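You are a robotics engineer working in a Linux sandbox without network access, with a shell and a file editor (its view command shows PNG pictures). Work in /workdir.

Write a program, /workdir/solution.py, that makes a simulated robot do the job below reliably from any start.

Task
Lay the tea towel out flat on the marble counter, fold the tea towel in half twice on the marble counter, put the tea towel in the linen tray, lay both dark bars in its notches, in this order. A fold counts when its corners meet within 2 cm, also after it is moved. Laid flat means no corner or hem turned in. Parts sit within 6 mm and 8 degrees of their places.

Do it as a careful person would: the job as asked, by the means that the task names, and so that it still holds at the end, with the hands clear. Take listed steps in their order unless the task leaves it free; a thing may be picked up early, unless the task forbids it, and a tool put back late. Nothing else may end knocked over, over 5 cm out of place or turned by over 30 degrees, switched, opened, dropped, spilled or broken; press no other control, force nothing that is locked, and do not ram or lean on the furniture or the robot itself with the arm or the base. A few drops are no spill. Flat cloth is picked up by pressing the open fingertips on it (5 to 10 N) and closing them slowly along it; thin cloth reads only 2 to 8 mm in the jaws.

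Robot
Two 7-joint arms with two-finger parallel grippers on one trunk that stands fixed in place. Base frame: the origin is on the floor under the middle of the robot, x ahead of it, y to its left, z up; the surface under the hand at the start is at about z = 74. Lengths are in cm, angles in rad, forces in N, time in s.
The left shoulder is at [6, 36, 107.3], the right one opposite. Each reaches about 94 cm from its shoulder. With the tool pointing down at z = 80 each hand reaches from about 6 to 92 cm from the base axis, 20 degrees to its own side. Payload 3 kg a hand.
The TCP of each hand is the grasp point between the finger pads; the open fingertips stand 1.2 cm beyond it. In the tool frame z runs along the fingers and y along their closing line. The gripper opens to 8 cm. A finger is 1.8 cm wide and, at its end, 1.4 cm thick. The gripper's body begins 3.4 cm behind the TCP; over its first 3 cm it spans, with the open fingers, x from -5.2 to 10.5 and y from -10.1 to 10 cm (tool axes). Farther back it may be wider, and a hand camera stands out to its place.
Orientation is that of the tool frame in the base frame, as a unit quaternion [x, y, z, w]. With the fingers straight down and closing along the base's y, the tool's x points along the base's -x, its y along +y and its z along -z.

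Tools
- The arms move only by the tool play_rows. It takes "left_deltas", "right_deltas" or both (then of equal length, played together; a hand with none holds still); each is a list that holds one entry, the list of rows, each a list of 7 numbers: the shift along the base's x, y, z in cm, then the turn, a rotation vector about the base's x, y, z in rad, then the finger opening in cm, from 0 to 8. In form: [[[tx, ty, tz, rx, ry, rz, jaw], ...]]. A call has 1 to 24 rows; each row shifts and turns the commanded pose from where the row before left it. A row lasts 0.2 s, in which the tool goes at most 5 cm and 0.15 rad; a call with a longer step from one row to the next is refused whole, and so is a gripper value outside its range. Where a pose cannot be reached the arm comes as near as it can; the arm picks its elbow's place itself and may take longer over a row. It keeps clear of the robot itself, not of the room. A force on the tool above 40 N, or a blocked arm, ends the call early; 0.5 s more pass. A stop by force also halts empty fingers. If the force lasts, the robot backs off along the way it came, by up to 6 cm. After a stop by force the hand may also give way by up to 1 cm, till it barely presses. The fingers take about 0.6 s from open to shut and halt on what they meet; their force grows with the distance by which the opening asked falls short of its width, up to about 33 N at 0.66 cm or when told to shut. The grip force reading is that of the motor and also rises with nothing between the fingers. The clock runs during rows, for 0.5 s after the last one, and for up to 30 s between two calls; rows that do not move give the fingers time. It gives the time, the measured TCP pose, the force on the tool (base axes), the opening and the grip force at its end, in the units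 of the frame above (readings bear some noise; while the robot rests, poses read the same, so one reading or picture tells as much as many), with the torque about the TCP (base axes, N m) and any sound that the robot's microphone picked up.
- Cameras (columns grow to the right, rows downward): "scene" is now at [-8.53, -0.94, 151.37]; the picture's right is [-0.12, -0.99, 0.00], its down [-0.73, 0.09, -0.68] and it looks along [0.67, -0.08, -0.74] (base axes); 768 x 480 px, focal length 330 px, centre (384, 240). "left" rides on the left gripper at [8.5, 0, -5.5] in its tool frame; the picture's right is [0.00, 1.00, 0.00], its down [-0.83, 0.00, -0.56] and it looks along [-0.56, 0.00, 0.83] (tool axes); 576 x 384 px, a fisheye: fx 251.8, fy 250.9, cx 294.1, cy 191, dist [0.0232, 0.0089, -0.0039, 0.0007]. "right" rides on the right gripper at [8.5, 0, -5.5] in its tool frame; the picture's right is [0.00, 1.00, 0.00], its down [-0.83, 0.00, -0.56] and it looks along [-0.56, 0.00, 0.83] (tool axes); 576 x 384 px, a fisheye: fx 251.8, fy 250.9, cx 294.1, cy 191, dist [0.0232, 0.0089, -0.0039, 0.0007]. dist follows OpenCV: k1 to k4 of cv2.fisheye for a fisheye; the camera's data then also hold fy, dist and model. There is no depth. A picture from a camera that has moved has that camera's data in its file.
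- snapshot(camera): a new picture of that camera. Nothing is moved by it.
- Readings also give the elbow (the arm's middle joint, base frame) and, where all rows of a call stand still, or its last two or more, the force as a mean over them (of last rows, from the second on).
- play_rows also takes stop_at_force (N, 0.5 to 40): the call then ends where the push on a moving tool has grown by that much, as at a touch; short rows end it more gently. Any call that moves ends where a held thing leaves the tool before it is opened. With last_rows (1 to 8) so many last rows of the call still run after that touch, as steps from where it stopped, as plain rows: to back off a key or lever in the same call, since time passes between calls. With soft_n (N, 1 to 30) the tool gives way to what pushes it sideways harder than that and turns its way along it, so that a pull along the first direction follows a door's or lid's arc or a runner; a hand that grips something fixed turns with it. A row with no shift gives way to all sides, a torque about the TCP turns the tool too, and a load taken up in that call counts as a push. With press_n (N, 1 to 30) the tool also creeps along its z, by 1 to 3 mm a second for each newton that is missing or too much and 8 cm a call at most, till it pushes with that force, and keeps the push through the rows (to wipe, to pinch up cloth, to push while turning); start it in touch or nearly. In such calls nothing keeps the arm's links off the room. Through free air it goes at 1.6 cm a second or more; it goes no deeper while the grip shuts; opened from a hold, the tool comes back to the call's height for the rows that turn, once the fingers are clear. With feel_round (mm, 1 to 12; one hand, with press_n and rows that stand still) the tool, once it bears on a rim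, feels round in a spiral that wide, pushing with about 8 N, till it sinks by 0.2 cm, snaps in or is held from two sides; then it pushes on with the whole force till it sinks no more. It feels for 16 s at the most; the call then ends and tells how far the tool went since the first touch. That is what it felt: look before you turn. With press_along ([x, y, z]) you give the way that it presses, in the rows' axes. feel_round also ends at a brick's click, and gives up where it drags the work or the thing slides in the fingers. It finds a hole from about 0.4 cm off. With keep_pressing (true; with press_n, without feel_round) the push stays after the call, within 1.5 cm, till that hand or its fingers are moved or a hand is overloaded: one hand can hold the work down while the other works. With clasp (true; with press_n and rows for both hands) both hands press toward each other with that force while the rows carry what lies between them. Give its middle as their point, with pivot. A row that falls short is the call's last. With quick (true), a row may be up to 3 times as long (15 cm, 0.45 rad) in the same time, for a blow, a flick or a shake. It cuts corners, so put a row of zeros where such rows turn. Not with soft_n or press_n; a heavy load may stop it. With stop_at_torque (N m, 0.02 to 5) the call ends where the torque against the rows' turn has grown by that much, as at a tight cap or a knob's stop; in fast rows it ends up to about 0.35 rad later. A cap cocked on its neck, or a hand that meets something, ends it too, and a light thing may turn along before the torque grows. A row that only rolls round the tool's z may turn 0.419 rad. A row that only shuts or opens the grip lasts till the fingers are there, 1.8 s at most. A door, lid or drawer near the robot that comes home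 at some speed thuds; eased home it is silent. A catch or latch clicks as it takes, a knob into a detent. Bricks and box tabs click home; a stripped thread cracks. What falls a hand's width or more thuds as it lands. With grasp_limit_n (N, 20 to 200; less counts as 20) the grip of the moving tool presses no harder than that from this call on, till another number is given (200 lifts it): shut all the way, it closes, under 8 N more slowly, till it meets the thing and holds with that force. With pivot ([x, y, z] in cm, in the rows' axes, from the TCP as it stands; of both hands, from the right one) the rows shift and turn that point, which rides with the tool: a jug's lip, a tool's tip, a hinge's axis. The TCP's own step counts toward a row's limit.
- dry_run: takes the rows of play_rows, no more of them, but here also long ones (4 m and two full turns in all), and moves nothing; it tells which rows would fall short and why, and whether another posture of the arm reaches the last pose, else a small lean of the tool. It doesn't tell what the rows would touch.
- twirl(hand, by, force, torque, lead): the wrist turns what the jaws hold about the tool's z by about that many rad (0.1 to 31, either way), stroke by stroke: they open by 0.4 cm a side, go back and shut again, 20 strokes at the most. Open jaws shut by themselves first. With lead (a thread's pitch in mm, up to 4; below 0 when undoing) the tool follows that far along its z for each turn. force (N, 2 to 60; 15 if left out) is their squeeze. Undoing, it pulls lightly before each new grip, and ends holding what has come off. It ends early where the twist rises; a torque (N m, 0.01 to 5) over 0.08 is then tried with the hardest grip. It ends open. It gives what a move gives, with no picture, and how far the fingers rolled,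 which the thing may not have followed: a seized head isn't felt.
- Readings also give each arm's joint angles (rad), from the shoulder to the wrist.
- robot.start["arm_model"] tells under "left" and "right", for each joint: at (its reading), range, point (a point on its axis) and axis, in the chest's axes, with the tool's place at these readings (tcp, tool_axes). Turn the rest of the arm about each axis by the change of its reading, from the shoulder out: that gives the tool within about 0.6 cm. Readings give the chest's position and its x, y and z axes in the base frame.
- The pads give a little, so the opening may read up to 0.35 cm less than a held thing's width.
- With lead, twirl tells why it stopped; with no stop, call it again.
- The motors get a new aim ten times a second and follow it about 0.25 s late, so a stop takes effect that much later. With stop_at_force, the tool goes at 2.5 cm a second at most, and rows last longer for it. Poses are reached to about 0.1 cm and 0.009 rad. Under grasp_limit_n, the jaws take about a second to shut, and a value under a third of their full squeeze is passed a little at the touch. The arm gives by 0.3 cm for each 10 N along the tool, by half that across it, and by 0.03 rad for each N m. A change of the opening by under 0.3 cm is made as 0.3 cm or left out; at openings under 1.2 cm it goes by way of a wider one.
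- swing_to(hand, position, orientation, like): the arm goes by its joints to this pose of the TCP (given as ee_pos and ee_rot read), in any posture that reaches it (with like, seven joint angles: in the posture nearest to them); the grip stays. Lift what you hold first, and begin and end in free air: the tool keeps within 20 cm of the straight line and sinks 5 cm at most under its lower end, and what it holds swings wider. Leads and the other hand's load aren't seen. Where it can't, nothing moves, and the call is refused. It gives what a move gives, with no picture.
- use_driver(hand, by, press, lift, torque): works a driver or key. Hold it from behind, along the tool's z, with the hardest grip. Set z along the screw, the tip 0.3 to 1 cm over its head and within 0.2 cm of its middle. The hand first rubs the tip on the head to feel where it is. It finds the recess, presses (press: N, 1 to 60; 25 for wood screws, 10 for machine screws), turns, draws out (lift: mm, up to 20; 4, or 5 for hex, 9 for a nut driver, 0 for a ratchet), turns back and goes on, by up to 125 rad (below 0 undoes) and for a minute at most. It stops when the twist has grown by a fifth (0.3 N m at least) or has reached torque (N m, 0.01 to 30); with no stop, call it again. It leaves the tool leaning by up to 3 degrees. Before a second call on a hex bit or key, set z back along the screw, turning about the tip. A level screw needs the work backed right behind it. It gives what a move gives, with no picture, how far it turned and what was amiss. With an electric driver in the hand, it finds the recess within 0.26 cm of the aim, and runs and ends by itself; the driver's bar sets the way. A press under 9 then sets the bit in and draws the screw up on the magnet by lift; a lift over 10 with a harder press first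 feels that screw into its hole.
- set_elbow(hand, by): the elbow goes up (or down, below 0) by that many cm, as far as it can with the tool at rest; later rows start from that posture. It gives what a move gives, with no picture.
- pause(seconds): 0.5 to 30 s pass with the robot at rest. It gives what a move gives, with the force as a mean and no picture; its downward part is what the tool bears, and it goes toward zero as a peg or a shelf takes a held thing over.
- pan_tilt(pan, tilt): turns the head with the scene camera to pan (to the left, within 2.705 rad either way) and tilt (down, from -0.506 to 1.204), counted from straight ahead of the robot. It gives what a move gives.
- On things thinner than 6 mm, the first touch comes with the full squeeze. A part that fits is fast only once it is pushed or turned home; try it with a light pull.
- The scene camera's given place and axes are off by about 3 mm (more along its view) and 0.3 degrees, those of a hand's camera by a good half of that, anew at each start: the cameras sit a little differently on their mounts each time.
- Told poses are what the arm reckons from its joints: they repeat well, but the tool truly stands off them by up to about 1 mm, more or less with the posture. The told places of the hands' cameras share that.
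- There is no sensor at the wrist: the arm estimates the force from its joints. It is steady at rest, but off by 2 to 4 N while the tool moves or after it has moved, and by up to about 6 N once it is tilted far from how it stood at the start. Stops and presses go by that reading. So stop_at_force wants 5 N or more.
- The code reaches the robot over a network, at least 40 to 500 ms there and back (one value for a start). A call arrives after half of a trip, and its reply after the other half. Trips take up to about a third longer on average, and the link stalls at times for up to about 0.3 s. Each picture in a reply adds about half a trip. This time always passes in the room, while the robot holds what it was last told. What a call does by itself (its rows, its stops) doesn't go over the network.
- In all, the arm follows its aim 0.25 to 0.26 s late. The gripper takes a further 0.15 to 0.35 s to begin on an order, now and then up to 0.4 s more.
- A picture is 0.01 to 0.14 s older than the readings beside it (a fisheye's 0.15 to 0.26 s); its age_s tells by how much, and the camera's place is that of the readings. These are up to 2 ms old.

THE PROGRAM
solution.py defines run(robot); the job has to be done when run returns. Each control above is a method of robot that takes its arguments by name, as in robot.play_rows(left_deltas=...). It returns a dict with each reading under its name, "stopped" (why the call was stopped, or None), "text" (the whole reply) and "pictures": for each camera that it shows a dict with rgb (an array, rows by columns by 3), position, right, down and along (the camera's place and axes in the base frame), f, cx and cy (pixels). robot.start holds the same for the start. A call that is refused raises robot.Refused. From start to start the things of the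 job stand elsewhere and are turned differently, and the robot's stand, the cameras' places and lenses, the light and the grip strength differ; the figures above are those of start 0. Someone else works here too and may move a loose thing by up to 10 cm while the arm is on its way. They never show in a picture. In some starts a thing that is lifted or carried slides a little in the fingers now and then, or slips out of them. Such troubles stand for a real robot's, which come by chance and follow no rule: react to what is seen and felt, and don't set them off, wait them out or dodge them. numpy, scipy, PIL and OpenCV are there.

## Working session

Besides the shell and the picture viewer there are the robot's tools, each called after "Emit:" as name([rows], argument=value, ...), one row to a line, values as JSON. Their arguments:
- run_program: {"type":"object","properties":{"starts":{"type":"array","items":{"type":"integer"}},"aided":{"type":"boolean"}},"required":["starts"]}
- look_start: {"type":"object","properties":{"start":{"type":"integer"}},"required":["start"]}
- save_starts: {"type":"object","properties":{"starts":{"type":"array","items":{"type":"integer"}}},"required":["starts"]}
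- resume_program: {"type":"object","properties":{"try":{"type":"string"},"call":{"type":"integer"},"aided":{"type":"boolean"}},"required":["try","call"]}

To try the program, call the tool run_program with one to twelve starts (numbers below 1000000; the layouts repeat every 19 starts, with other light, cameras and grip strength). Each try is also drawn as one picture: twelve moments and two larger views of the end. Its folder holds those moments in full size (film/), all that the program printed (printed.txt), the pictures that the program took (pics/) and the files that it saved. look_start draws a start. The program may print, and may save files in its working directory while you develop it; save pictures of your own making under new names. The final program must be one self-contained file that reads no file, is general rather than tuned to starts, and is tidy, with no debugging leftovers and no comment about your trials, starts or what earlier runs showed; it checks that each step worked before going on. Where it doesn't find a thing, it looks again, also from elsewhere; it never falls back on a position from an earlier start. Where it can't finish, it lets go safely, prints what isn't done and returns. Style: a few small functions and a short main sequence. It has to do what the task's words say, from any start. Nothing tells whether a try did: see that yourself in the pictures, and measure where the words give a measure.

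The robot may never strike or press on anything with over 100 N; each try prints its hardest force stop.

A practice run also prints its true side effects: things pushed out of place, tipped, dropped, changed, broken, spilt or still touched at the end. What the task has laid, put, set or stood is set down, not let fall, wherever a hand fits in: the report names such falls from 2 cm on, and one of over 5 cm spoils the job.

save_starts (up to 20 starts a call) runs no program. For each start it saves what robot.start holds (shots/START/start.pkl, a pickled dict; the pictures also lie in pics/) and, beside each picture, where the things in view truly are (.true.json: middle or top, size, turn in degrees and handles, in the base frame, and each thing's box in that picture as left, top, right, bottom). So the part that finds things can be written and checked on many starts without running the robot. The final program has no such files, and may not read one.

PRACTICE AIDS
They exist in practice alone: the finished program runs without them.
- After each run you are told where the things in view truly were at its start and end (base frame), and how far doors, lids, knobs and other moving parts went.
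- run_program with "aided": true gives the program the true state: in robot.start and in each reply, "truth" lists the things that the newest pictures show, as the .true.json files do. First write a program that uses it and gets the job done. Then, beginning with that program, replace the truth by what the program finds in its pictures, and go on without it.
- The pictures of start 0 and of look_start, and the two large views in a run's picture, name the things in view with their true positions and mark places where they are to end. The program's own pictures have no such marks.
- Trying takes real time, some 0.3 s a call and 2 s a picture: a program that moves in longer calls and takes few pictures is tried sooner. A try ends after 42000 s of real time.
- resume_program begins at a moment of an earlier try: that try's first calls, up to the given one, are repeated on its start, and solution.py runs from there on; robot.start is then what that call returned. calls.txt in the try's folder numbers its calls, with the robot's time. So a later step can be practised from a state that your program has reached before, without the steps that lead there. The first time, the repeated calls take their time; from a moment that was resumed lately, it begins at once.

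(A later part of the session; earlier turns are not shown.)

```bash
cd /workdir; cat src/p5_fold.py src/p6_bars.py; cat dev/f3.py dev/spy.py
```

```text
# ---------------------------------------------------------------- folding

def fold_once(arms, site, sheet):
    """Lift the towel by the middles of its short hems and lay it down doubled, with the open edge to the robot."""
    edges = {}
    for hand, side in zip(HANDS, (1, -1)):
        at, behind = sheet.at([side * (LONG / 2 - 2.5)] * 2, [-0.7, 4])
        edges[hand] = Edge(at, -side * left_of(unit(behind - at)), np.zeros(2))
    arms.jaw.update(left=4.8, right=4.8)
    arms.move(**{hand: [over(hand, edge, 92)] for hand, edge in edges.items()})
    arms.pinch(4.8, 7, **edges)
    left, right = arms.at("left"), arms.at("right")
    span, x = np.linalg.norm(left - right), max(site.front - 2, NEAREST - 2)
    arms.move(step=3, **abreast(site.lane, span, ((left[0] + right[0]) / 2, 94), (x, 94)))
    arms.rest(1)
    arms.move(step=2.5, **abreast(site.lane, span, (x + 5, 90.5), (x + 13, 87.5), (x + 19, 83), (x + 23, 76.8)))
    arms.release(6, *HANDS)


def slant(sheet):
    """Whether the far hem lies to the left (1) or to the right (-1) of the near one."""
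    near_left, near_right, far_right, far_left = sheet_corners(sheet)
    return 1 if np.linalg.norm(near_right - far_left) > np.linalg.norm(near_left - far_right) else -1


def see_strip(arms, site):
    arms.move(right=[parked(site, "right")])
    cloth = view(arms, site, "left", (max(site.front - 2, NEAREST - 2) + 16, site.lane), 103, TOP + 0.4)
    return check_size(in_order(outline(cloth), way(0)), LONG + 0.6, SHORT / 2 + 0.4, 2.2)


def fold_end(arms, strip, side):
    """Fold the strip's left (1) or right (-1) end on to the other, if the pinch there catches both layers."""
    across = left_of(unit(strip[1] - strip[0]))
    start, end = [near + 8.5 * unit(far - near) for near, far in (strip[[0, 3]], strip[[1, 2]])][::side]
    along = unit(end - start)
    at = lambda point, onward, z: pose(point + onward * along, z, heading(across))
    arms.pinch(5.3, 10, left=Edge(start, across, along))
    depth = (arms.at("left")[:2] - start) @ along
    arms.move(step=2.5, left=[at(start, depth + 3, 80)])
    if arms.opening("left") < 0.34:
        arms.move(step=2, left=[at(start, depth, 76.6)])
        arms.release(7, "left")
        return False
    arms.move(step=2.5, left=[at(start, depth + 9, 87), at(start, depth + 20, 91), at(end, -depth - 11, 87),
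                              at(end, -depth - 4, 81), at(end, -0.35 - depth, 76.6)])
    arms.release(7, "left")
    return True


def fold_again(arms, site, side):
    """Fold the strip, from the given side if its layers can be caught there, and tell from which side it was."""
    for side in (side, -side, side):
        if fold_end(arms, see_strip(arms, site), side):
            return side
    raise Trouble("the pinch catches one layer only")


# ---------------------------------------------------------------- into the tray

def see_tray(arms, site, looks=0):
    """The tray's pose and the picture that shows it, from other places after many looks."""
    arms.jaw["right"] = 8
    for x, y in np.roll([(11, -86), (11, -78), (11, -94), (20, -86)], -max(looks - 4, 0), 0):
        arms.move(right=[pose((site.front + x, site.left + y), 106, 0)])
        pic = arms.look("right")
        for tray in find_boxes(pic, site, TRAY_BOX):
            return tray, pic
    raise Trouble("the tray does not show")


def slide_to_edge(arms, site, side):
    """Slide the folded towel till its four corners stand out over the counter's front edge; give their y."""
    goal, inward = np.array([site.front - OVERHANG, site.lane - 9]), way(52 * side)
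    at = (max(site.front - 2, NEAREST - 2) + 14, site.lane - 13 * side)
    for _ in range(4):
        quad = outline(view(arms, site, "left", at, 99, TOP + 0.9), site.front + 1)
        quad = check_size(in_order(quad, way(heading(inward) - 52 * side)), LONG / 2 + 0.3, SHORT / 2 + 0.5, 2.5)
        corner, opposite = quad[[1, 3] if side > 0 else [0, 2]]
        inward = unit(opposite - corner)
        if abs(corner[0] - goal[0]) < 0.5 and abs(heading(inward)) < 8:
            return corner[1]
        shift, turn = goal + 12 * way(0) - corner - 12 * inward, -heading(inward)
        count = min(20, 3 + int(max(np.linalg.norm(shift) / 1.3, abs(turn) / 5)))
        arms.jaw["left"] = 8
        arms.touch_down(left=pose(corner + 12 * inward, TOUCH, -turn / 2))
        arms.press(4, left=[[*shift / count, 0, 0, 0, np.radians(turn) / count, 8]] * count)
        arms.rise("left")
        at, inward = goal + (14, 0), way(0)
    raise Trouble("the towel does not slide to the edge")


def take_corners(arms, site, y):
    """Scoop the overhanging corners up with the lower finger, grip them by their faces and lift the towel."""
    lean = np.clip(65 - 2.3 * (41 - site.front), 40, 65)
    fingers, upward = way(lean - 90), way(lean)
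    scoop = np.array([(-4.5, -4.4, 8), (-1.2, -4.4, 8), (-1.3, -3.4, 7), (-1.6, -2.3, 6), (-1.9, -1.3, 5), (-1.9, -0.5, 4),
                      (-1.2, -0.3, 3.4), (-0.6, -0.2, 2.8), (-0.6, 0, 2), (-0.6, 0.1, 1.4)])
    tips, widths = scoop[:, :2], scoop[:, 2]
    tips[:-3, 1] = np.maximum(tips[:-3, 1], 2.1 - widths[:-3] * upward[1])
    path = tips + (site.front, TOP) - 1.2 * fingers + widths[:, None] / 2 * upward
    spot = lambda x, z, tilt=lean: pose((x, y), z, 90, tilt)
    arms.jaw["right"] = 8
    arms.move(left=[parked(site, "left")] * 2, right=[spot(site.front + 8, 94, 0), spot(path[0, 0], 82)])
    arms.move(step=2, right=[spot(*path[0]), spot(*path[1])])
    arms.play({"right": [[dx, 0, dz, 0, 0, 0, w] for (dx, dz), w in zip(np.diff(path[1:], axis=0), widths[2:])]})
    arms.grip(0, "right")
    if arms.opening("right") < 0.34:
        arms.grip(4, "right")
        arms.move(step=2, right=[spot(*path[-1] - 5 * fingers)])
        raise Trouble("the grip missed the corners")
    arms.move(step=2.5, right=[spot(site.front, 81, lean - 10), spot(site.front + 5, 93, 20), spot(site.front + 14, 104, 0)])


def lay_in_tray(arms, tray, side):
    """Lay the towel down along its diagonal, so that the held corners end in a near corner of the tray."""
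    toward = tray.angle - 38 * side
    at = lambda distance, z, lean=0: pose(tray.at + (distance - 14.5) * way(toward), z, toward + 90, lean)
    arms.move(step=3, right=[at(30, 105.5)])
    arms.rest(1)
    arms.move(step=2, right=[at(29, 102), at(26, 99.5), at(17, 93), at(10, 85), at(6.5, 82, 15)])
    arms.feel(10, right=[at(3.8, 79.4, 20)])
    arms.release(4, "right")


def check_stowed(arms, site):
    """Make sure that the towel lies folded in the tray."""
    tray, _ = see_tray(arms, site)
    quad = outline(view(arms, site, "right", tray.at - (2, 0), 100, TOP + 1.7))
    check_size(in_order(quad, way(tray.angle)), SHORT / 2 + 0.5, LONG / 2 + 0.3, 2)
    if np.linalg.norm(quad.mean(0) - tray.at) > 3.5:
        raise Trouble("the towel is not in the tray")


def stow_towel(arms, site):
    """Spread the towel, fold it twice and put it in the tray, starting over where a step goes wrong."""
    for _ in range(TRIES):
        try:
            sheet = spread(arms, site)
            fold_once(arms, site, sheet)
            side = fold_again(arms, site, slant(sheet))
            y = slide_to_edge(arms, site, side)
            tray, _ = see_tray(arms, site)
            take_corners(arms, site, y)
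            lay_in_tray(arms, tray, side)
            return check_stowed(arms, site)
        except Trouble as trouble:
            print("Starting over with the towel:", trouble)
            put_down(arms, site)
    raise Trouble("the towel is not folded and in the tray, and no bar is laid")


# ---------------------------------------------------------------- the bars

def over_bar(bar, z):
    return pose(bar.at, z, bar.angle)


def take_bar(arms, bar, bottom):
    """Look at a bar again from close by, grip it by its middle and lift it; give where it lay."""
    arms.jaw["right"] = 3.1
    if bottom == TOP:
        arms.move(right=[pose(bar.at + 4 * way(bar.angle - 90), 88, bar.angle - 90)])
        bar = fit_box(arms.look("right"), bar_box(bottom), bar)
        if not bar:
            raise Trouble("the bar is no longer where it was")
    spot = over_bar(bar, bottom + GRIP_HEIGHT)
    arms.move(right=[raised(spot, 86), raised(spot, max(79.5, spot[2] + 3))])
    if arms.feel(10, right=[spot]) and arms.at("right")[2] > spot[2] + 0.6:
        raise Trouble("something is in the fingers' way")
    arms.grip(0, "right")
    if abs(arms.opening("right") - BAR[1]) > 0.4:
        raise Trouble("the grip missed the bar")
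    arms.move(step=2.5, right=[raised(spot, 83)])
    return bar


def seat_bar(arms, line):
    """Lower the held bar into a pair of notches, feeling for them where it comes down on the rim."""
    seated, clear = NOTCH_FLOOR + GRIP_HEIGHT, RIM + GRIP_HEIGHT + 1.2
    wiggle = [[*way(line.angle + 90) * 0.15 * x, 0, 0, 0, 0.02 * turn, 0]
              for x, turn in ((1, 0), (-2, 0), (1, 0), (0, 1), (0, -1), (0, -1), (0, 1))]
    for miss in (0, 0.35, -0.35, 0.7, -0.7, 0):
        spot = over_bar(line._replace(at=line.at + miss * way(line.angle - 90)), clear)
        arms.move(step=3, right=[arms.here("right", clear), spot])
        if not arms.feel(6, right=[raised(spot, seated - 0.8)]):
            break
        if arms.at("right")[2] > seated + 0.35:
            arms.press(5, right=wiggle)
        if arms.at("right")[2] < seated + 0.35:
            return
    raise Trouble("the bar does not find the notches")


def move_bar(arms, bar, bottom, line):
    """Bring a bar into a pair of notches, or else set it back down."""
    try:
        bar = take_bar(arms, bar, bottom)
        seat_bar(arms, line)
    except Trouble as trouble:
        print("Laying a bar again:", trouble)
        if arms.holds("right"):
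            with suppress(Trouble):
                arms.move(step=3, right=[arms.here("right", 82), over_bar(bar, 82)])
                arms.feel(6, right=[over_bar(bar, bottom + GRIP_HEIGHT - 0.5)])
    arms.release(3.1, "right")


def fetch_bar(arms, site, pic, tray, line):
    """Bring a bar that lies in no notch toward the given ones: one that fell into the tray, or the nearest loose one."""
    filled = [notches for notches in notch_lines(tray) if bar_lies_in(pic, notches)]
    for bar in find_boxes(pic, site, bar_box(NOTCH_FLOOR)):
        if outside(bar.at, tray, TRAY) < 0 and all(np.linalg.norm(bar.at - notches.at) > 3 for notches in filled):
            return move_bar(arms, bar, NOTCH_FLOOR - 0.3, line)
    loose = [bar for bar in find_boxes(pic, site, bar_box(TOP)) if outside(bar.at, tray, TRAY) > 0
             and all(abs((bar.at - notches.at) @ way(tray.angle)) > 5 for notches in filled)]
    if not loose:
        raise Trouble("a bar does not show")
    bar, *others = sorted(loose, key=lambda bar: bar.at[0])
    if outside(bar.at, tray, TRAY) < 3.9 or any(outside(bar.at, other, BAR) < 3 for other in others):
        return arms.stroke(5, 0, right=(over_bar(bar, TOUCH), over_bar(bar._replace(at=bar.at + (0, 15)), TOUCH)))
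    return move_bar(arms, bar, TOP, line)


def sits_well(arms, line):
    """Look at a bar in its notches from close by, and shift it if it is off their middle."""
    arms.move(right=[pose(line.at + 3 * way(line.angle - 90), 90, line.angle - 90)])
    shift = bar_shift(arms.look("right"), line)
    if abs(shift) > 0.45:
        move_bar(arms, line._replace(at=line.at + shift * way(line.angle)), NOTCH_FLOOR, line)
    return abs(shift) <= 0.45


def lay_bars(arms, site):
    """Lay a bar in each pair of notches, looking after each one."""
    for done in range(ROUNDS):
        tray, pic = see_tray(arms, site, done)
        empty = [line for line in notch_lines(tray) if not bar_lies_in(pic, line)]
        try:
            if empty:
                fetch_bar(arms, site, pic, tray, empty[0])
            elif all(sits_well(arms, line) for line in notch_lines(tray)):
                return
        except Trouble as trouble:
            print("Looking at the bars again:", trouble)
    raise Trouble("the bars are not both in their notches")


def run(robot):
    arms = Arms(robot)
    try:
        site = survey(arms)
        stow_towel(arms, site)
        lay_bars(arms, site)
        print("The towel lies folded in the tray, under both bars.")
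    except Trouble as trouble:
        print("Not done:", trouble)
        with suppress(Trouble):
            arms.release(4, *HANDS)


TRIES, ROUNDS = 1, 6
_fold_again = fold_again
def pat(arms, site, side):
    quad = in_order(outline(view(arms, site, "left", (max(site.front - 2, NEAREST - 2) + 14, site.lane - 13 * side), 99, TOP + 0.9)), way(0))
    corner, opposite = quad[[1, 3] if side > 0 else [0, 2]]
    arms.jaw["left"] = 0
    arms.touch_down(left=pose(corner + 2.5 * unit(opposite - corner), TOUCH, 0)); arms.press(6, left=[]); arms.rise("left")
def fold_again(arms, site, side):
    side = _fold_again(arms, site, side)
    if START % 2: pat(arms, site, side)
    return side
def sits_well(arms, line):
    arms.move(right=[pose(line.at + 3 * way(line.angle - 90), 90, line.angle - 90)])
    log("   line", P(line))
    bar_shift(arms.look("right"), line)
    return True
def trial(robot):
    global ROUNDS
    arms = Arms(robot)
    site = survey(arms)
    try: stow_towel(arms, site)
    except Trouble as trouble: print("Not done:", trouble)
    ROUNDS = 5
    arms.move(left=[parked(site, "left")])
    try: lay_bars(arms, site)
    except Trouble as trouble: print("Not done:", trouble)


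# ---- dev wrapper
import builtins, os, sys, traceback, json
START = int(os.getcwd().split("start")[-1]) if "start" in os.getcwd() else 0
def log(*a):
    with open("log.txt", "a") as f: builtins.print(*a, file=f)
def print(*a):
    log("**", *a)
R = lambda v, n=1: str(np.round(np.asarray(v, float), n).tolist()).replace(", ", ",")
class Spy:
    def __init__(s, robot): s.r = robot; s.start = robot.start; s.Refused = robot.Refused; s.n = 0; s.seen = {}; s.truth = robot.start.get("truth")
    def __getattr__(s, name):
        def f(**k):
            r = getattr(s.r, name)(**k); s.n += 1
            who = ">".join(fr.name for fr in traceback.extract_stack()[:-1] if fr.filename == f.__code__.co_filename and fr.name not in ("run", "_run", "play", "trial", "stow_towel", "g", "pinch_corners", "<listcomp>", "<dictcomp>", "<module>"))
            line = f"{s.n} [{r.get('t', 0):.0f}] {who}"
            if name == "snapshot": line += " " + k["camera"]
            else:
                for h in HANDS:
                    if h + "_deltas" in k: line += f" {h[0].upper()}{R(r[h + '_ee_pos'])} F{np.round(r[h + '_force']).astype(int).tolist()} o{r[h + '_opening']}".replace(", ", ",")
                if r.get("stopped"): line += " STOP " + r["stopped"][:70]
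            s.truth = r.get("truth") or s.truth
            new = {}
            for t in r.get("truth") or []:
                if t["name"] == "tea towel": new["T"] = f"{t['own_corners']} {t['lies_open']} {t['top_z']}".replace(", ", ",")
                if t["name"] == "linen tray" and "centre" in t: new["Y"] = R(t["centre"] + [t["yaw"]])
                if t["name"] == "dark bar": new["B"] = (new.get("B", "") + " " + R(t["centre"] + [t["yaw"], t["tilt"]])).strip()
            for key, v in new.items():
                if v != s.seen.get(key): line += f"\n      {key} " + v
                s.seen[key] = v
            log(line)
            return r
        return f
_find = find_corners
def find_corners(cloth, limit=0.2):
    cs = _find(cloth, 0.14)
    log("   corners", [(np.round(c.at, 1).tolist(), round(heading(c.long)), round(heading(c.short)), round(float(c.misfit), 3)) for c in cs[:6]])
    return [c for c in cs if c.misfit < limit]
def spied(name, show, only=lambda caller: True):
    inner = globals()[name]
    def g(*a, **k):
        r = inner(*a, **k)
        if only(sys._getframe(1).f_code.co_name): log("   " + name, show(r, *a))
        return r
    globals()[name] = g
P = lambda p: p and R(np.r_[p.at, p.angle], 2)
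spied("in_order", lambda q, *a: f"{R(q)} sides {R(sides(q))}")
spied("find_boxes", lambda r, pic, c, box: f"{box.size} {box.bottom} " + " ".join(map(P, r)))
spied("fit_box", lambda r, *a: P(r), lambda caller: caller != "find_boxes")
spied("bar_shift", lambda r, *a: r and round(r, 2))
spied("survey", lambda r, *a: R(r))
spied("fit_sheet", lambda r, *a: f"U {unevenness(r):.2f} std {r.misfit:.3f} flaw {r.flaw:.2f} tips {R(8.49 - np.linalg.norm(sheet_corners(r) - sheet_corners(r, 6), axis=1))} sides {R(sides(sheet_corners(r)))} quad {R(sheet_corners(r))}")
_run = globals().get("run")
def run(robot):
    try: (globals().get("trial") or _run)(Spy(robot))
    except Exception:
        log("** " + traceback.format_exc()[-400:].replace("\n", " "))
```

```bash
cd /workdir; ls runs | tail -8; cat dev/tools.py dev/fq.py dev/tv.py dev/tt.py; python dev/fq.py 44; python dev/lays.py 44
```

```text
043_start105
043_start106
044_start100
044_start101
044_start102
044_start104
044_start105
044_start106
import cv2,numpy as np,json,pickle,glob,os,sys
def proj(c,P):
    d=np.asarray(P,float)-c['position']
    x,y,z=d@c['right'],d@c['down'],d@c['along']
    if 'dist' in c:
        r=np.maximum(np.hypot(x,y),1e-9);th=np.arctan2(r,z);k=c['dist']
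        td=th*(1+k[0]*th**2+k[1]*th**4+k[2]*th**6+k[3]*th**8)
        return np.stack([c['cx']+c['f']*td*x/r,c['cy']+c['fy']*td*y/r],-1)
    return np.stack([c['cx']+c['f']*x/z,c['cy']+c['f']*y/z],-1)
def load(p):
    p=p[:-4] if p.endswith('.png') else p
    c=json.load(open(p+'.json'))
    for k in('position','right','down','along','dist'):
        if k in c:c[k]=np.array(c[k],float)
    c['rgb']=cv2.imread(p+'.png')[...,::-1].copy()
    return c
def top(c,x0,x1,y0,y1,s,z=74.1):
    X,Y=np.meshgrid(x1-np.arange(int((x1-x0)*s))/s,y1-np.arange(int((y1-y0)*s))/s,indexing='ij')
    uv=proj(c,np.stack([X,Y,np.full_like(X,z)],-1)).astype('f')
    return cv2.remap(c['rgb'][...,::-1].copy(),uv[...,0],uv[...,1],cv2.INTER_CUBIC)
def truth(i,name):
    out=[]
    for c in('scene','left','right'):
        for x in json.load(open(f'/workdir/shots/{i}/pics/000_{c}.true.json'))['things']:
            x.pop('box',None)
            if x['name']==name and x not in out: out.append(x)
    return out
def grid(ims,n):
    h=max(i.shape[0] for i in ims);w=max(i.shape[1] for i in ims)
    ims=[cv2.copyMakeBorder(i,0,h-i.shape[0],0,w-i.shape[1],0) for i in ims]
    while len(ims)%n: ims.append(ims[0]*0)
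    return np.vstack([np.hstack(ims[i:i+n]) for i in range(0,len(ims),n)])
def picpath(spec):
    """'14.1.8' -> picture of call 8 in run 14, start 1"""
    r,s,c=map(int,spec.split('.')); d=f'/workdir/runs/{r:03d}_start{s}'
    looks=[int(l.split()[0]) for l in open(d+'/log.txt') if '>look ' in l or ' look ' in l]
    ps=sorted((p for p in glob.glob(d+'/pics/*.png') if not os.path.basename(p).startswith('000')),key=lambda p:int(os.path.basename(p).split('_')[0]))
    return ps[len(ps)-len(looks)+looks.index(c)]
def true_corners(spec):
    r,s,c=map(int,spec.split('.')); T=None; seen=False
    for l in open(f'/workdir/runs/{r:03d}_start{s}/log.txt'):
        if l[0].isdigit():
            if seen: break
            seen=int(l.split()[0])==c
        if l.startswith('      T'): T=np.array(eval(l.split()[1]))
    return T
def layout(i):
    t=truth(i%19,'marble counter')[0]['top']; return t[0]-29.5,t[1]
def survey_white(spec,cam):
    r,s,c=map(int,spec.split('.'))
    ds=[d for d in sorted(glob.glob(f'/workdir/runs/*_start{s}')) if int(os.path.basename(d)[:3])<=r and glob.glob(d+f'/pics/00[45]_{cam}.png')]
    return load(glob.glob(ds[-1]+f'/pics/00[45]_{cam}.png')[0])['rgb']
import sys,glob,re,numpy as np
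# corners relative to the first, after each step from the first fold on
for d in sorted(glob.glob(f'runs/{int(sys.argv[1]):03d}_start*')):
    if len(sys.argv)>2 and d.split('start')[1] not in sys.argv[2:]: continue
    L=open(d+'/log.txt').read().split('\n'); T=None; order=None
    for i,l in enumerate(L):
        if l.startswith('      T'): T=np.array(eval(l.split()[1]))
        if not l[:1].isdigit(): continue
        H=np.array(eval(L[i+1].split()[1])) if L[i+1].startswith('      T') else T
        w=l.split()[2]
        if w.endswith('fold_once>move') and 'fold_once' not in last:
            c=H[:,:2]-H[:,:2].mean(0); order=[np.argmax(c@v) for v in ((-1,1),(1,1),(-1,-1),(1,-1))]; print(d[14:],'NL FL NR FR',H[order].tolist())
        if order and re.search(r'fold_once>release>rise|fold_end>release>rise|fold_end>pinch>grip|slide_to_edge>rise|take_corners>grip|end_lay>(feel|grip|rise|release>rise)|check_stowed>view>see|pat>rise',w):
            P=H[order]; D=P[:,None]-P
            if 'once' in w or 'pinch' in w: print('  ',l.split()[0],w.split('>')[-3:][0],'near-far L',D[0,1].round(1).tolist(),'R',D[2,3].round(1).tolist(),re.findall(r'[LR]\[[^]]*\]',l))
            else: print('  ',l.split()[0],'>'.join(w.split('>')[-3:]),P[0].tolist(),'FL NR FR',(P[1:]-P[0]).round(1).tolist(),f'h {np.linalg.norm(D[...,:2],axis=2).max():.1f} 3d {np.linalg.norm(D,axis=2).max():.1f}')
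        last=w
import sys;sys.path.insert(0,'/workdir/dev')
from tools import *
# tv.py cols scale spec...  : plan views of the towel's place
ims=[]
for spec in sys.argv[3:]:
    s=int(spec.split('.')[1]); F,cy=layout(s); c=load(picpath(spec)); lane=np.clip(cy+16.5,8,21)
    im=top(c,F-7,F+43,lane-32,lane+32,float(sys.argv[2])); im=np.clip(im.astype('f')*200/np.percentile(im,80),0,255).astype('u1')
    cv2.putText(im,spec,(4,14),0,.5,(0,200,0),2); ims.append(im)
cv2.imwrite('/workdir/v/a.png',grid(ims,int(sys.argv[1])))
import sys,numpy as np
# tt.py run start from to [regex]: calls with the towel's corners after them
import re
r,s,a,b=map(int,sys.argv[1:5]); pat=sys.argv[5] if len(sys.argv)>5 else ''
rows=[]
for l in open(f'/workdir/runs/{r:03d}_start{s}/log.txt'):
    if l[0].isdigit(): rows.append([int(l.split()[0]),l.strip(),rows[-1][2] if rows else None])
    elif l.startswith('      T'): rows[-1][2]=l.strip()[2:]
for n,l,t in rows:
    if a<=n<=b and re.search(pat,l):
        T=np.array(eval(t.split()[0])); w=l.split()
        print(n,'>'.join(w[2].split('>')[-2:]),' '.join(x for x in w[3:] if x[0] in 'LRo')[:70],'|',t,'sh%.1f'%(np.linalg.norm(T[1]-T[3])-np.linalg.norm(T[0]-T[2])))
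104 NL FL NR FR [[33.9, 41.1, 72.2], [67.7, 40.6, 74.8], [34.5, -3.7, 73.8], [69.2, -3.3, 74.7]]
   93 release near-far L [2.6, 1.1, 0.1] R [2.2, 1.0, 0.3] ['L[59.0,38.6,88.0]', 'R[59.0,-1.2,88.0]']
   100 fold_end near-far L [2.5, 1.2, 0.1] R [2.7, 1.1, 0.8] ['L[50.8,-1.7,75.4]']
   104 release>rise>move [44.4, 41.1, 74.2] FL NR FR [[-2.5, -1.2, -0.1], [1.1, -45.4, 0.2], [-1.3, -46.1, -0.1]] h 46.1 3d 46.1
   111 fold_end near-far L [4.0, 1.0, 0.0] R [2.4, 0.7, 0.3] ['L[50.4,38.3,75.4]']
   115 release>rise>move [45.1, 41.4, 74.1] FL NR FR [[-3.2, -1.1, 0.0], [0.2, -45.3, 0.3], [-2.2, -46.0, 0.0]] h 46.1 3d 46.1
   122 fold_end near-far L [3.0, 1.1, 0.0] R [2.4, 0.9, 0.6] ['L[50.9,-2.0,75.4]']
   126 release>rise>move [44.9, 40.9, 74.1] FL NR FR [[-3.0, -1.2, 0.0], [0.6, -45.5, 0.3], [-2.0, -46.2, 0.0]] h 46.2 3d 46.2
106 NL FL NR FR [[41.0, 29.9, 74.2], [75.2, 27.1, 74.1], [38.9, -13.8, 72.4], [72.4, -17.8, 74.6]]
   116 release near-far L [5.1, 1.1, 0.6] R [3.3, 1.3, -0.1] ['L[61.2,28.0,88.0]', 'R[61.2,-12.0,88.0]']
   123 fold_end near-far L [4.9, 1.1, 0.6] R [1.8, 1.1, 0.6] ['L[52.8,-12.4,75.5]']
   127 release>rise>move [50.0, 31.4, 74.7] FL NR FR [[-4.9, -1.1, -0.6], [-2.1, -45.0, 0.2], [-4.0, -46.2, -0.4]] h 46.4 3d 46.4
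   134 fold_end near-far L [6.0, -0.4, 0.7] R [2.1, 1.2, 0.5] ['L[53.3,28.5,75.4]']
   138 release>rise>move [50.4, -13.8, 76.2] FL NR FR [[-12.9, 26.1, -2.7], [-2.9, 0.0, -1.4], [-4.9, -1.2, -1.9]] h 29.1 3d 29.2
44.100.54  c0[0.1, 1.1, -0.1]o0.25 c1[-0.1, -1.9, -1.3]o0.27 span 41.2 hang z [77, 77, 109, 110] | 0.97 75.4 [44.1, 35.2, 45.1, 34.6] [74.8, 74.2] 0.77
44.100.131  c0[-1.6, -3.2, 0.1]o0.22 c1[0.0, -1.8, -1.2]o0.27 span 41.2 hang z [79, 98, 109, 110] | 0.45 76.8 [43.2, 31.0, 26.1, 25.3] [75.5, 74.1]
44.101.257  c1[-0.1, 1.3, -1.2]o0.18 c0[-0.1, -1.8, -0.8]o0.21 span 41.1 hang z [84, 94, 109, 110] | 0.36 77.5 [41.7, 29.2, 26.4, 25.4] [76.7, 74.1]
44.102.49  c0[-0.1, 1.6, -2.2]o0.24 c1[0.1, -1.0, -1.0]o0.18 span 41.2 hang z [76, 78, 108, 110] | 0.97 75.2 [43.9, 34.9, 44.9, 34.2] [74.1, 74.8] 0.86
44.104.54  c0[-0.1, 1.8, -1.1]o0.24 c1[0.0, -1.5, -1.3]o0.24 span 41.2 hang z [77, 77, 109, 110] | 0.93 76.3 [45.2, 34.7, 41.1, 35.0] [73.8, 74.2] 2.87
44.105.53  c0[-0.5, 1.0, -2.8]o0.15 c1[0.0, -1.3, -1.3]o0.21 span 41.2 hang z [78, 79, 108, 109] | 0.98 75.7 [44.2, 31.8, 44.6, 34.6] [74.3, 74.1] 1.36
44.106.49  c0[-0.3, 1.4, -0.8]o0.25 c1[0.0, -1.5, -1.2]o0.25 span 41.2 hang z [77, 77, 109, 110] | 0.97 75.4 [44.1, 35.0, 44.9, 34.7] [74.8, 74.2] 1.04
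44.106.85  c0[-0.9, 0.8, -2.3]o0.23 c1[0.0, -1.7, -1.2]o0.25 span 41.2 hang z [77, 77, 108, 109] | 0.95 75.8 [42.5, 35.0, 45.1, 33.2] [74.1, 74.2] 2.16
```

```bash
cd /workdir; python dev/story.py 44 2>&1 | cut -c1-260 | head -150
```

```text
s100 [0] 15:Lc0(1,0.25) ~ 24tail:Rc2(2,0.67) △ DRAW 43:Rc1(2,0.27) LAY U0.77@54(0.97) SMOOTH DRAW SHAKE 83:Lc2(18,0.94) ~ 96tail:Lc3(0,0.24) ~ 106tail:Rc2(2,0.24) △ 120:Rc1(2,0.27) LAY DRAW SHAKE 149:Lc1(9,0.27) ~ 162tail:Lc3(5,0.71) ~ {towel does not trail} S
s101 [0] 15:Lc0(6,0.39) ~ 25tail:Rc2(1,0.39) △ ~ 42tail:Rc2(1,0.27) △ ~ 59tail:Rc2(1,0.33) △ {second corner does not show} 80:Lc3(2,0.24) ~ {towel does not trail} SHAKE !101: the held thing left t 102:Lc3(3,0.9) ~ 116tail:Lc2(1,0.63) ~ 126tail:Rc0(5,0.57) △ ~ 
s102 [289] 15:Lc0(2,0.48) ~ 24tail:Rc2(2,0.44) △ 38:Rc1(1,0.22) LAY U0.86@49(0.97) SMOOTH U0.55@62(0.97) U0.56@65(0.97) SMOOTH U0.63@78(0.98) U0.65@81(0.98) SMOOTH {towel is not laid flat} {towel is not folded and in the} BAR {something is in the fingers' w} D
s104 [0] DRAW !19: the force on the tool 20:Lc0(2,0.24) ~ 29tail:Rc2(3,0.24) △ 43:Rc1(1,0.24) LAY U2.87@54(0.93) SMOOTH U2.43@67(0.93) U2.48@70(0.93) SMOOTH U1.09@83(0.96) F1 88:L0.44R0.22 strip96=2.8,2.4 F2 100:L0.29 strip107=2.8,2.5 F2 111:L0.48 strip118=3.4
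s105 [0] 15:Lc0(2,0.0) 19:Lc0(2,0.15) ~ 28tail:Rc2(1,0.63) △ 42:Rc1(2,0.34) LAY U1.36@53(0.98) SMOOTH U1.25@66(0.99) U1.21@69(0.99) SMOOTH U1.54@82(0.97) U1.20@85(0.97) SMOOTH {towel is not laid flat} {towel is not folded and in the} BAR {something is in the f
s106 [0] 15:Lc0(2,0.36) ~ 24tail:Rc2(3,0.25) △ 38:Rc1(2,0.25) LAY U1.04@49(0.97) SMOOTH U1.15@62(0.96) DRAW 74:Lc0(2,0.23)Rc1(2,0.25) LAY U2.16@85(0.95) SMOOTH U1.00@98(0.97) F1 103:L0.0R0.25 107:L0.0 111:L0.48 strip119=5.3,3.5 F2 123:L0.29 strip130=5.1,2.3 F2
```

```bash
cd /workdir; python dev/tv.py 4 6 44.100.54 44.102.49 44.104.54 44.105.53 44.106.49 44.102.62 44.104.67 44.105.66 44.106.62 44.102.78 44.104.83 44.106.98; python dev/tt.py 44 102 47 82
```

```text
47 overview>move R[40.5,-35.8,104.0] o4.97 | [[35.4,30.4,74.1],[36.1,-13.5,74.8],[71.0,-14.6,74.2],[69.6,30.3,74.5]] 0.97 75.2 sh-2.2
48 view>move L[42.3,10.1,107.0] o1.45 | [[35.4,30.4,74.1],[36.1,-13.5,74.8],[71.0,-14.6,74.2],[69.6,30.3,74.5]] 0.97 75.2 sh-2.2
49 see_cloth>look  | [[35.4,30.4,74.1],[36.1,-13.5,74.8],[71.0,-14.6,74.2],[69.6,30.3,74.5]] 0.97 75.2 sh-2.2
50 stroke>move L[44.5,21.6,88.1] o8.01 R[45.2,-6.1,88.1] o7.99 | [[35.4,30.4,74.1],[36.1,-13.5,74.8],[71.0,-14.6,74.2],[69.6,30.3,74.5]] 0.97 75.2 sh-2.2
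51 touch_down>move L[44.7,21.6,80.5] o8.01 R[45.3,-6.1,80.4] o7.99 | [[35.4,30.4,74.1],[36.1,-13.5,74.8],[71.0,-14.6,74.2],[69.6,30.3,74.5]] 0.97 75.2 sh-2.2
52 touch_down>feel L[44.6,21.6,76.2] o8.01 R[45.3,-6.2,76.2] o7.99 | [[35.4,30.4,74.1],[36.1,-13.5,74.8],[71.0,-14.6,74.2],[69.6,30.3,74.5]] 0.97 75.2 sh-2.2
53 stroke>press L[32.0,21.8,75.4] o8.01 R[32.0,-5.9,75.4] o7.99 | [[30.0,30.0,70.0],[29.7,-14.3,74.9],[64.5,-11.3,74.4],[58.8,32.9,74.5]] 0.95 75.2 sh1.5
54 rise>move L[38.0,21.6,87.9] o8.01 R[38.0,-6.0,87.8] o7.99 | [[29.6,29.8,68.8],[29.7,-14.2,74.9],[64.5,-11.3,74.4],[58.7,32.9,74.5]] 0.94 75.2 sh1.1
55 stroke>move L[53.8,22.0,88.0] o8.01 R[54.1,-6.1,88.1] o7.99 | [[29.8,29.7,68.8],[29.7,-14.2,74.9],[64.5,-11.3,74.4],[58.7,32.9,74.5]] 0.94 75.2 sh1.3
56 touch_down>move L[54.0,21.8,80.5] o8.01 R[54.3,-6.3,80.6] o7.99 | [[29.8,29.7,68.8],[29.7,-14.2,74.9],[64.5,-11.3,74.4],[58.7,32.9,74.5]] 0.94 75.2 sh1.3
57 touch_down>feel L[53.9,21.8,76.2] o8.01 R[54.1,-6.3,76.1] o7.99 | [[29.8,29.7,68.8],[29.7,-14.2,74.9],[64.5,-11.3,74.4],[58.7,32.9,74.5]] 0.94 75.2 sh1.3
58 stroke>press L[63.5,22.0,75.4] o8.01 R[63.5,-6.0,75.3] o7.99 | [[28.9,27.4,70.2],[34.1,-15.8,74.8],[69.1,-10.7,74.1],[59.6,33.4,74.5]] 0.97 74.8 sh-0.1
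59 rise>move L[63.5,22.0,88.0] o8.01 R[63.5,-6.0,87.8] o7.99 | [[29.2,27.4,70.2],[34.1,-15.7,74.8],[69.0,-10.7,74.3],[59.6,33.4,74.5]] 0.97 74.9 sh0.1
60 overview>move R[40.6,-36.0,104.0] o7.99 | [[29.2,27.4,70.2],[34.1,-15.7,74.8],[69.0,-10.7,74.3],[59.6,33.4,74.5]] 0.97 74.9 sh0.1
61 view>move L[42.5,10.1,107.0] o1.52 | [[29.2,27.4,70.2],[34.1,-15.7,74.8],[69.0,-10.7,74.3],[59.6,33.4,74.5]] 0.97 74.9 sh0.1
62 see_cloth>look  | [[29.2,27.4,70.2],[34.1,-15.7,74.8],[69.0,-10.7,74.3],[59.6,33.4,74.5]] 0.97 74.9 sh0.1
63 overview>move R[40.5,-36.0,104.0] o7.99 | [[29.2,27.4,70.2],[34.1,-15.7,74.8],[69.0,-10.7,74.3],[59.6,33.4,74.5]] 0.97 74.9 sh0.1
64 view>move L[42.5,10.0,107.0] o1.52 | [[29.2,27.4,70.2],[34.1,-15.7,74.8],[69.0,-10.7,74.3],[59.6,33.4,74.5]] 0.97 74.9 sh0.1
65 see_cloth>look  | [[29.2,27.4,70.2],[34.1,-15.7,74.8],[69.0,-10.7,74.3],[59.6,33.4,74.5]] 0.97 74.9 sh0.1
66 stroke>move L[36.2,20.5,88.0] o7.99 R[41.7,-6.7,88.1] o7.99 | [[29.2,27.4,70.2],[34.1,-15.7,74.8],[69.0,-10.7,74.3],[59.6,33.4,74.5]] 0.97 74.9 sh0.1
67 touch_down>move L[36.4,20.4,80.4] o7.99 R[41.7,-6.8,80.5] o7.99 | [[29.2,27.4,70.2],[34.1,-15.7,74.8],[69.0,-10.7,74.3],[59.6,33.4,74.5]] 0.97 74.9 sh0.1
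68 touch_down>feel L[36.2,20.4,76.2] o7.99 R[41.7,-6.6,76.1] o7.99 | [[29.2,27.4,70.2],[34.1,-15.7,74.8],[69.0,-10.7,74.3],[59.6,33.4,74.5]] 0.97 74.9 sh0.1
69 stroke>press L[32.0,21.5,75.4] o7.99 R[32.0,-5.6,75.3] o7.99 | [[29.2,28.0,68.8],[30.7,-15.3,74.9],[65.7,-11.5,74.3],[58.2,33.0,74.5]] 0.95 74.9 sh1.5
70 rise>move L[38.0,21.5,87.8] o7.99 R[38.1,-5.7,87.9] o7.99 | [[29.8,28.2,68.5],[30.7,-15.3,74.9],[65.7,-11.5,74.3],[58.2,33.0,74.5]] 0.94 74.9 sh1.7
71 stroke>move L[53.8,25.4,88.0] o7.99 R[53.9,-1.9,88.1] o7.99 | [[29.7,28.2,68.5],[30.7,-15.3,74.9],[65.7,-11.5,74.3],[58.2,33.0,74.5]] 0.94 74.9 sh1.7
72 touch_down>move L[53.8,25.4,80.5] o7.99 R[54.0,-2.0,80.4] o7.99 | [[29.7,28.2,68.5],[30.7,-15.3,74.9],[65.7,-11.5,74.3],[58.2,33.0,74.5]] 0.94 74.9 sh1.7
73 touch_down>feel L[53.8,25.4,76.2] o7.99 R[54.1,-2.2,76.2] o7.99 | [[29.7,28.2,68.5],[30.7,-15.3,74.9],[65.7,-11.5,74.3],[58.2,33.0,74.5]] 0.94 74.9 sh1.7
74 stroke>press L[63.5,21.7,75.4] o7.99 R[63.5,-5.7,75.3] o7.99 | [[29.0,24.5,70.5],[35.4,-18.5,74.8],[70.3,-12.7,74.5],[59.6,31.5,74.5]] 0.98 75.0 sh-0.2
75 rise>move L[63.5,21.7,87.9] o7.99 R[63.5,-5.6,87.8] o7.99 | [[28.8,24.5,70.6],[35.4,-18.5,74.8],[70.2,-12.7,74.4],[59.6,31.5,74.5]] 0.98 74.9 sh-0.2
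76 overview>move R[40.5,-36.0,104.0] o7.99 | [[28.8,24.5,70.6],[35.4,-18.5,74.8],[70.2,-12.7,74.4],[59.6,31.5,74.5]] 0.98 74.9 sh-0.2
77 view>move L[42.5,10.0,107.0] o1.45 | [[28.8,24.5,70.6],[35.4,-18.5,74.8],[70.2,-12.7,74.4],[59.6,31.5,74.5]] 0.98 74.9 sh-0.2
78 see_cloth>look  | [[28.8,24.5,70.6],[35.4,-18.5,74.8],[70.2,-12.7,74.4],[59.6,31.5,74.5]] 0.98 74.9 sh-0.2
79 overview>move R[40.5,-36.1,104.0] o7.99 | [[28.8,24.5,70.6],[35.4,-18.5,74.8],[70.2,-12.7,74.4],[59.6,31.5,74.5]] 0.98 74.9 sh-0.2
80 view>move L[42.4,10.0,107.0] o1.45 | [[28.8,24.5,70.6],[35.4,-18.5,74.8],[70.2,-12.7,74.4],[59.6,31.5,74.5]] 0.98 74.9 sh-0.2
81 see_cloth>look  | [[28.8,24.5,70.6],[35.4,-18.5,74.8],[70.2,-12.7,74.4],[59.6,31.5,74.5]] 0.98 74.9 sh-0.2
82 stroke>move L[36.8,18.0,88.0] o8.01 R[42.8,-9.3,88.2] o7.99 | [[28.8,24.5,70.6],[35.4,-18.5,74.8],[70.2,-12.7,74.4],[59.6,31.5,74.5]] 0.98 74.9 sh-0.2
```

View /workdir/v/a.png

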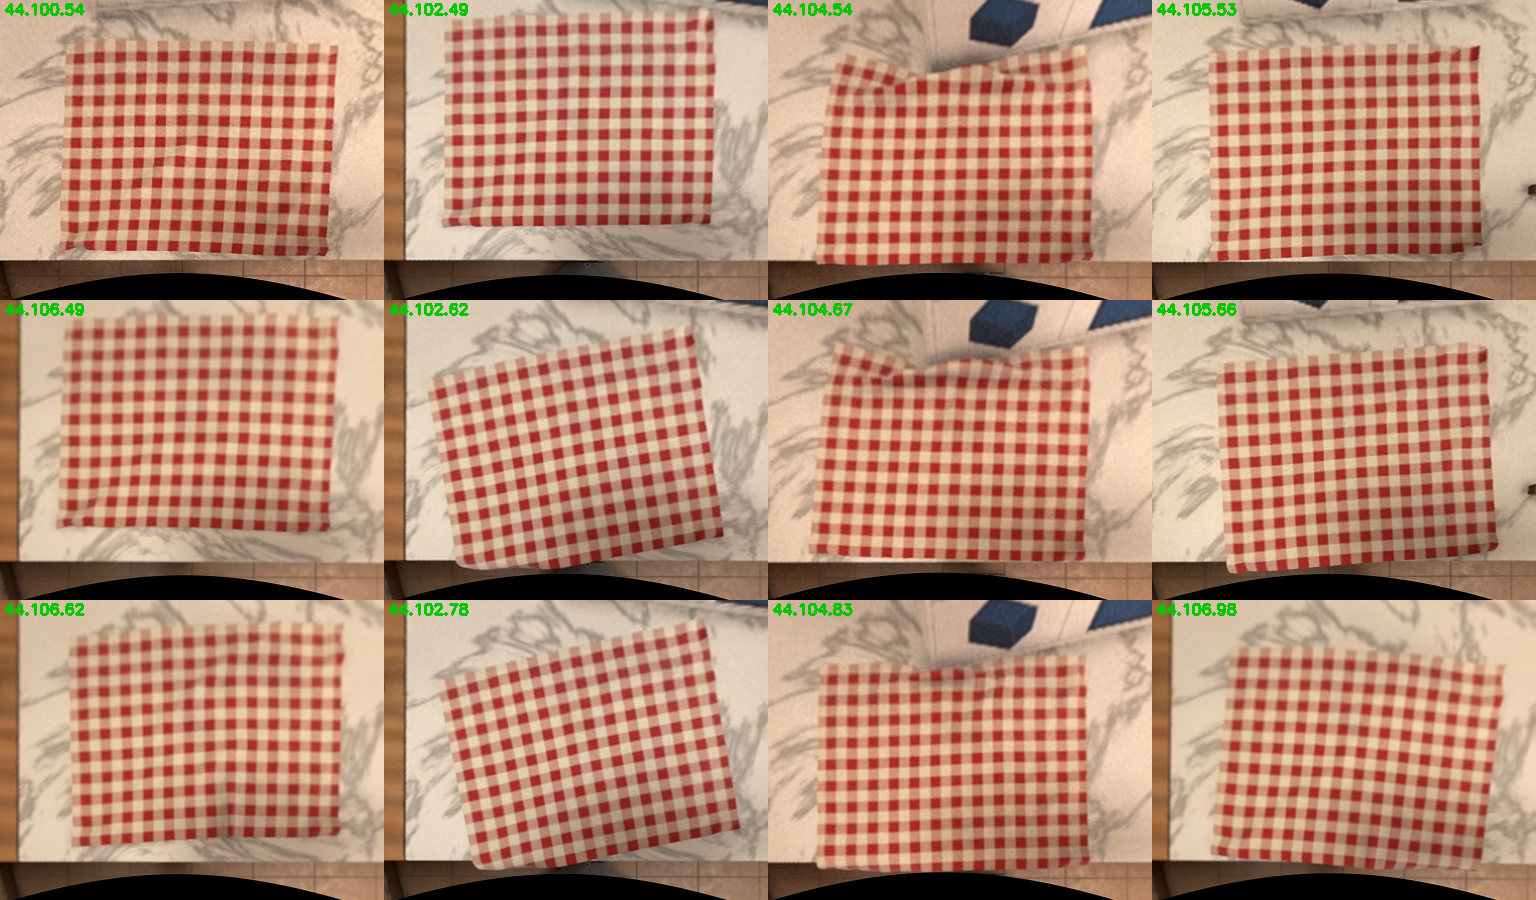

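```bash
cd /workdir; for r in 38 39 40 41 42 43; do echo == $r; python dev/fq.py $r 2>/dev/null | grep -E "NL FL|release near|h [0-9]" | cut -c1-190; done
```

```text
== 38
== 39
== 40
== 41
== 42
11 NL FL NR FR [[41.6, 30.4, 74.5], [72.8, 27.6, 74.1], [41.2, -14.5, 74.5], [76.5, -15.0, 74.4]]
   85 release near-far L [-2.5, 1.6, 0.5] R [-1.1, 1.0, 0.2] ['L[60.9,28.1,88.0]', 'R[61.0,-12.1,88.0]']
   96 release>rise>move [44.9, 30.8, 74.3] FL NR FR [[2.4, -1.6, -0.1], [-0.2, 0.1, 1.0], [0.8, 0.1, 1.4]] h 3.1 3d 3.3
   102 slide_to_edge>rise>move [36.9, 4.2, 69.8] FL NR FR [[1.3, 0.6, 2.4], [-0.8, 0.0, 0.5], [-0.7, 0.3, 1.4]] h 2.2 3d 2.9
   108 slide_to_edge>rise>move [36.5, 0.4, 71.8] FL NR FR [[2.0, 0.9, 1.6], [-0.6, -0.1, 0.8], [-0.2, 0.1, 1.4]] h 2.8 3d 2.9
   114 slide_to_edge>rise>move [36.6, -0.4, 72.8] FL NR FR [[2.3, 0.9, 1.1], [-0.4, -0.1, 0.7], [0.1, -0.3, 1.5]] h 2.9 3d 2.9
   122 take_corners>grip [36.6, -0.5, 76.1] FL NR FR [[3.4, 0.8, -1.6], [-0.4, 0.1, 0.3], [0.3, -0.2, 0.2]] h 3.9 3d 4.3
   134 view>see_cloth>look [81.1, -61.3, 76.0] FL NR FR [[-2.1, 2.3, 0.2], [0.6, -0.6, -0.2], [0.3, -0.4, -1.1]] h 4.0 3d 4.0
2 NL FL NR FR [[42.1, 34.7, 74.1], [77.0, 33.6, 74.2], [41.4, -10.5, 74.1], [76.6, -11.6, 75.0]]
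   85 release near-far L [-1.2, 0.7, 0.0] R [-0.8, 0.7, -0.1] ['L[61.5,32.6,87.9]', 'R[61.5,-7.5,88.1]']
   96 release>rise>move [45.1, 35.4, 74.1] FL NR FR [[1.4, -0.7, 0.0], [0.8, 0.7, 1.3], [1.8, 0.2, 1.8]] h 1.8 3d 2.6
   102 slide_to_edge>rise>move [37.2, 3.0, 73.4] FL NR FR [[1.3, 0.6, 0.4], [-0.2, 0.9, 1.7], [0.8, 1.4, 2.4]] h 1.6 3d 2.9
   110 take_corners>grip [37.5, 3.0, 76.0] FL NR FR [[1.3, 0.6, -0.7], [-0.3, 0.8, 0.2], [0.4, 1.7, 0.0]] h 1.7 3d 1.8
   122 view>see_cloth>look [79.3, -50.2, 76.3] FL NR FR [[-0.3, 1.2, -0.3], [1.1, -0.1, -1.3], [1.2, 0.5, -1.4]] h 1.9 3d 2.2
4 NL FL NR FR [[38.6, 35.0, 74.0], [73.6, 37.1, 74.1], [42.0, -9.7, 74.1], [77.2, -8.1, 74.1]]
   91 release near-far L [-1.0, 0.7, 0.6] R [-0.4, 0.6, -0.1] ['L[61.5,33.3,88.0]', 'R[61.4,-6.8,88.0]']
   102 release>rise>move [45.6, 36.4, 74.5] FL NR FR [[1.0, -0.7, -0.4], [0.2, -0.1, 1.2], [0.9, -0.1, 0.7]] h 1.2 3d 1.9
   108 slide_to_edge>rise>move [36.4, 6.9, 72.4] FL NR FR [[1.1, 0.3, 0.2], [-0.5, 0.1, 2.2], [0.1, 0.3, 2.0]] h 1.6 3d 2.6
   114 slide_to_edge>rise>move [36.5, 5.7, 73.1] FL NR FR [[1.1, 0.4, 0.1], [-0.1, 0.1, 1.9], [0.4, 0.2, 1.7]] h 1.2 3d 2.2
   122 take_corners>grip [36.7, 5.7, 76.2] FL NR FR [[1.2, 0.4, -0.5], [-0.1, -0.2, 0.2], [0.6, 0.0, 0.1]] h 1.4 3d 1.6
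   134 view>see_cloth>look [81.5, -51.2, 77.5] FL NR FR [[-1.1, 1.4, -0.7], [0.3, -0.8, -0.3], [0.3, -0.7, -2.0]] h 2.6 3d 2.8
== 43
101 NL FL NR FR [[46.7, 30.2, 74.1], [79.3, 29.0, 74.4], [44.5, -14.1, 74.8], [79.1, -16.0, 74.1]]
   196 release near-far L [-0.7, 0.6, 0.0] R [-0.8, 1.6, 0.6] ['L[61.7,28.0,88.0]', 'R[61.8,-12.0,88.0]']
   207 release>rise>move [45.5, 30.6, 74.1] FL NR FR [[0.9, -0.7, 0.0], [1.3, -0.2, 1.1], [2.3, 0.1, 1.4]] h 2.3 3d 2.7
   213 slide_to_edge>rise>move [36.8, -0.8, 72.9] FL NR FR [[0.9, 0.1, 0.3], [0.6, 0.7, 1.9], [0.9, 1.4, 2.3]] h 1.7 3d 2.8
   221 take_corners>grip [36.9, -1.0, 76.2] FL NR FR [[1.1, 0.3, -0.7], [1.3, 1.0, 0.5], [1.1, 1.7, -0.2]] h 2.0 3d 2.0
   227 lay_in_tray>end_lay>feel [60.0, -59.5, 83.4] FL NR FR [[0.1, 0.6, -1.2], [0.4, 1.8, -0.5], [-0.5, 1.8, -0.9]] h 1.9 3d 2.1
   228 lay_in_tray>end_lay>grip [57.3, -62.1, 75.0] FL NR FR [[0.4, 0.0, -0.1], [0.4, 1.6, 1.4], [0.4, 2.1, 1.1]] h 2.1 3d 2.4
   229 end_lay>rise>move [57.3, -62.1, 75.0] FL NR FR [[0.4, 0.0, -0.1], [0.4, 1.6, 1.4], [0.4, 2.1, 1.1]] h 2.1 3d 2.4
   233 view>see_cloth>look [57.3, -62.1, 75.0] FL NR FR [[0.4, 0.0, -0.1], [0.4, 1.6, 1.4], [0.4, 2.1, 1.1]] h 2.1 3d 2.4
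103 NL FL NR FR [[42.1, 35.9, 74.1], [76.2, 34.5, 74.1], [41.2, -9.1, 74.3], [75.4, -10.7, 75.0]]
   105 release near-far L [-0.2, 0.5, 0.1] R [-0.5, 0.7, 0.2] ['L[61.6,33.2,88.0]', 'R[61.5,-6.8,87.9]']
   116 release>rise>move [45.9, 35.7, 74.2] FL NR FR [[0.2, -0.5, -0.1], [-0.1, 0.2, 1.5], [0.7, -0.3, 2.3]] h 0.9 3d 2.5
   122 slide_to_edge>rise>move [36.7, 10.7, 70.7] FL NR FR [[0.8, -0.3, -0.1], [-1.4, 0.1, 1.2], [-1.3, -0.2, 4.5]] h 2.2 3d 5.1
   128 slide_to_edge>rise>move [37.2, 4.5, 73.5] FL NR FR [[0.5, -0.1, 0.0], [-0.4, 0.0, 1.7], [0.5, 0.1, 2.7]] h 0.9 3d 2.7
   136 take_corners>grip [37.5, 4.4, 75.9] FL NR FR [[0.5, -0.1, -0.3], [-0.4, -0.1, 0.3], [0.1, 0.4, 0.3]] h 0.9 3d 1.1
   142 lay_in_tray>end_lay>feel [59.1, -48.7, 81.2] FL NR FR [[0.2, -0.1, -0.6], [0.0, -0.1, 0.4], [0.0, 0.5, 0.0]] h 0.6 3d 1.0
   143 lay_in_tray>end_lay>grip [58.5, -49.5, 79.1] FL NR FR [[0.0, 0.0, -0.6], [0.3, -0.1, 0.6], [0.5, 0.5, 0.5]] h 0.7 3d 1.3
   144 end_lay>rise>move [56.6, -50.5, 75.0] FL NR FR [[0.2, 0.2, -0.1], [0.0, 0.0, 0.9], [0.2, 0.6, 1.1]] h 0.6 3d 1.3
   148 view>see_cloth>look [56.6, -50.5, 75.0] FL NR FR [[0.2, 0.2, -0.1], [0.0, 0.0, 0.9], [0.2, 0.6, 1.1]] h 0.6 3d 1.3
```

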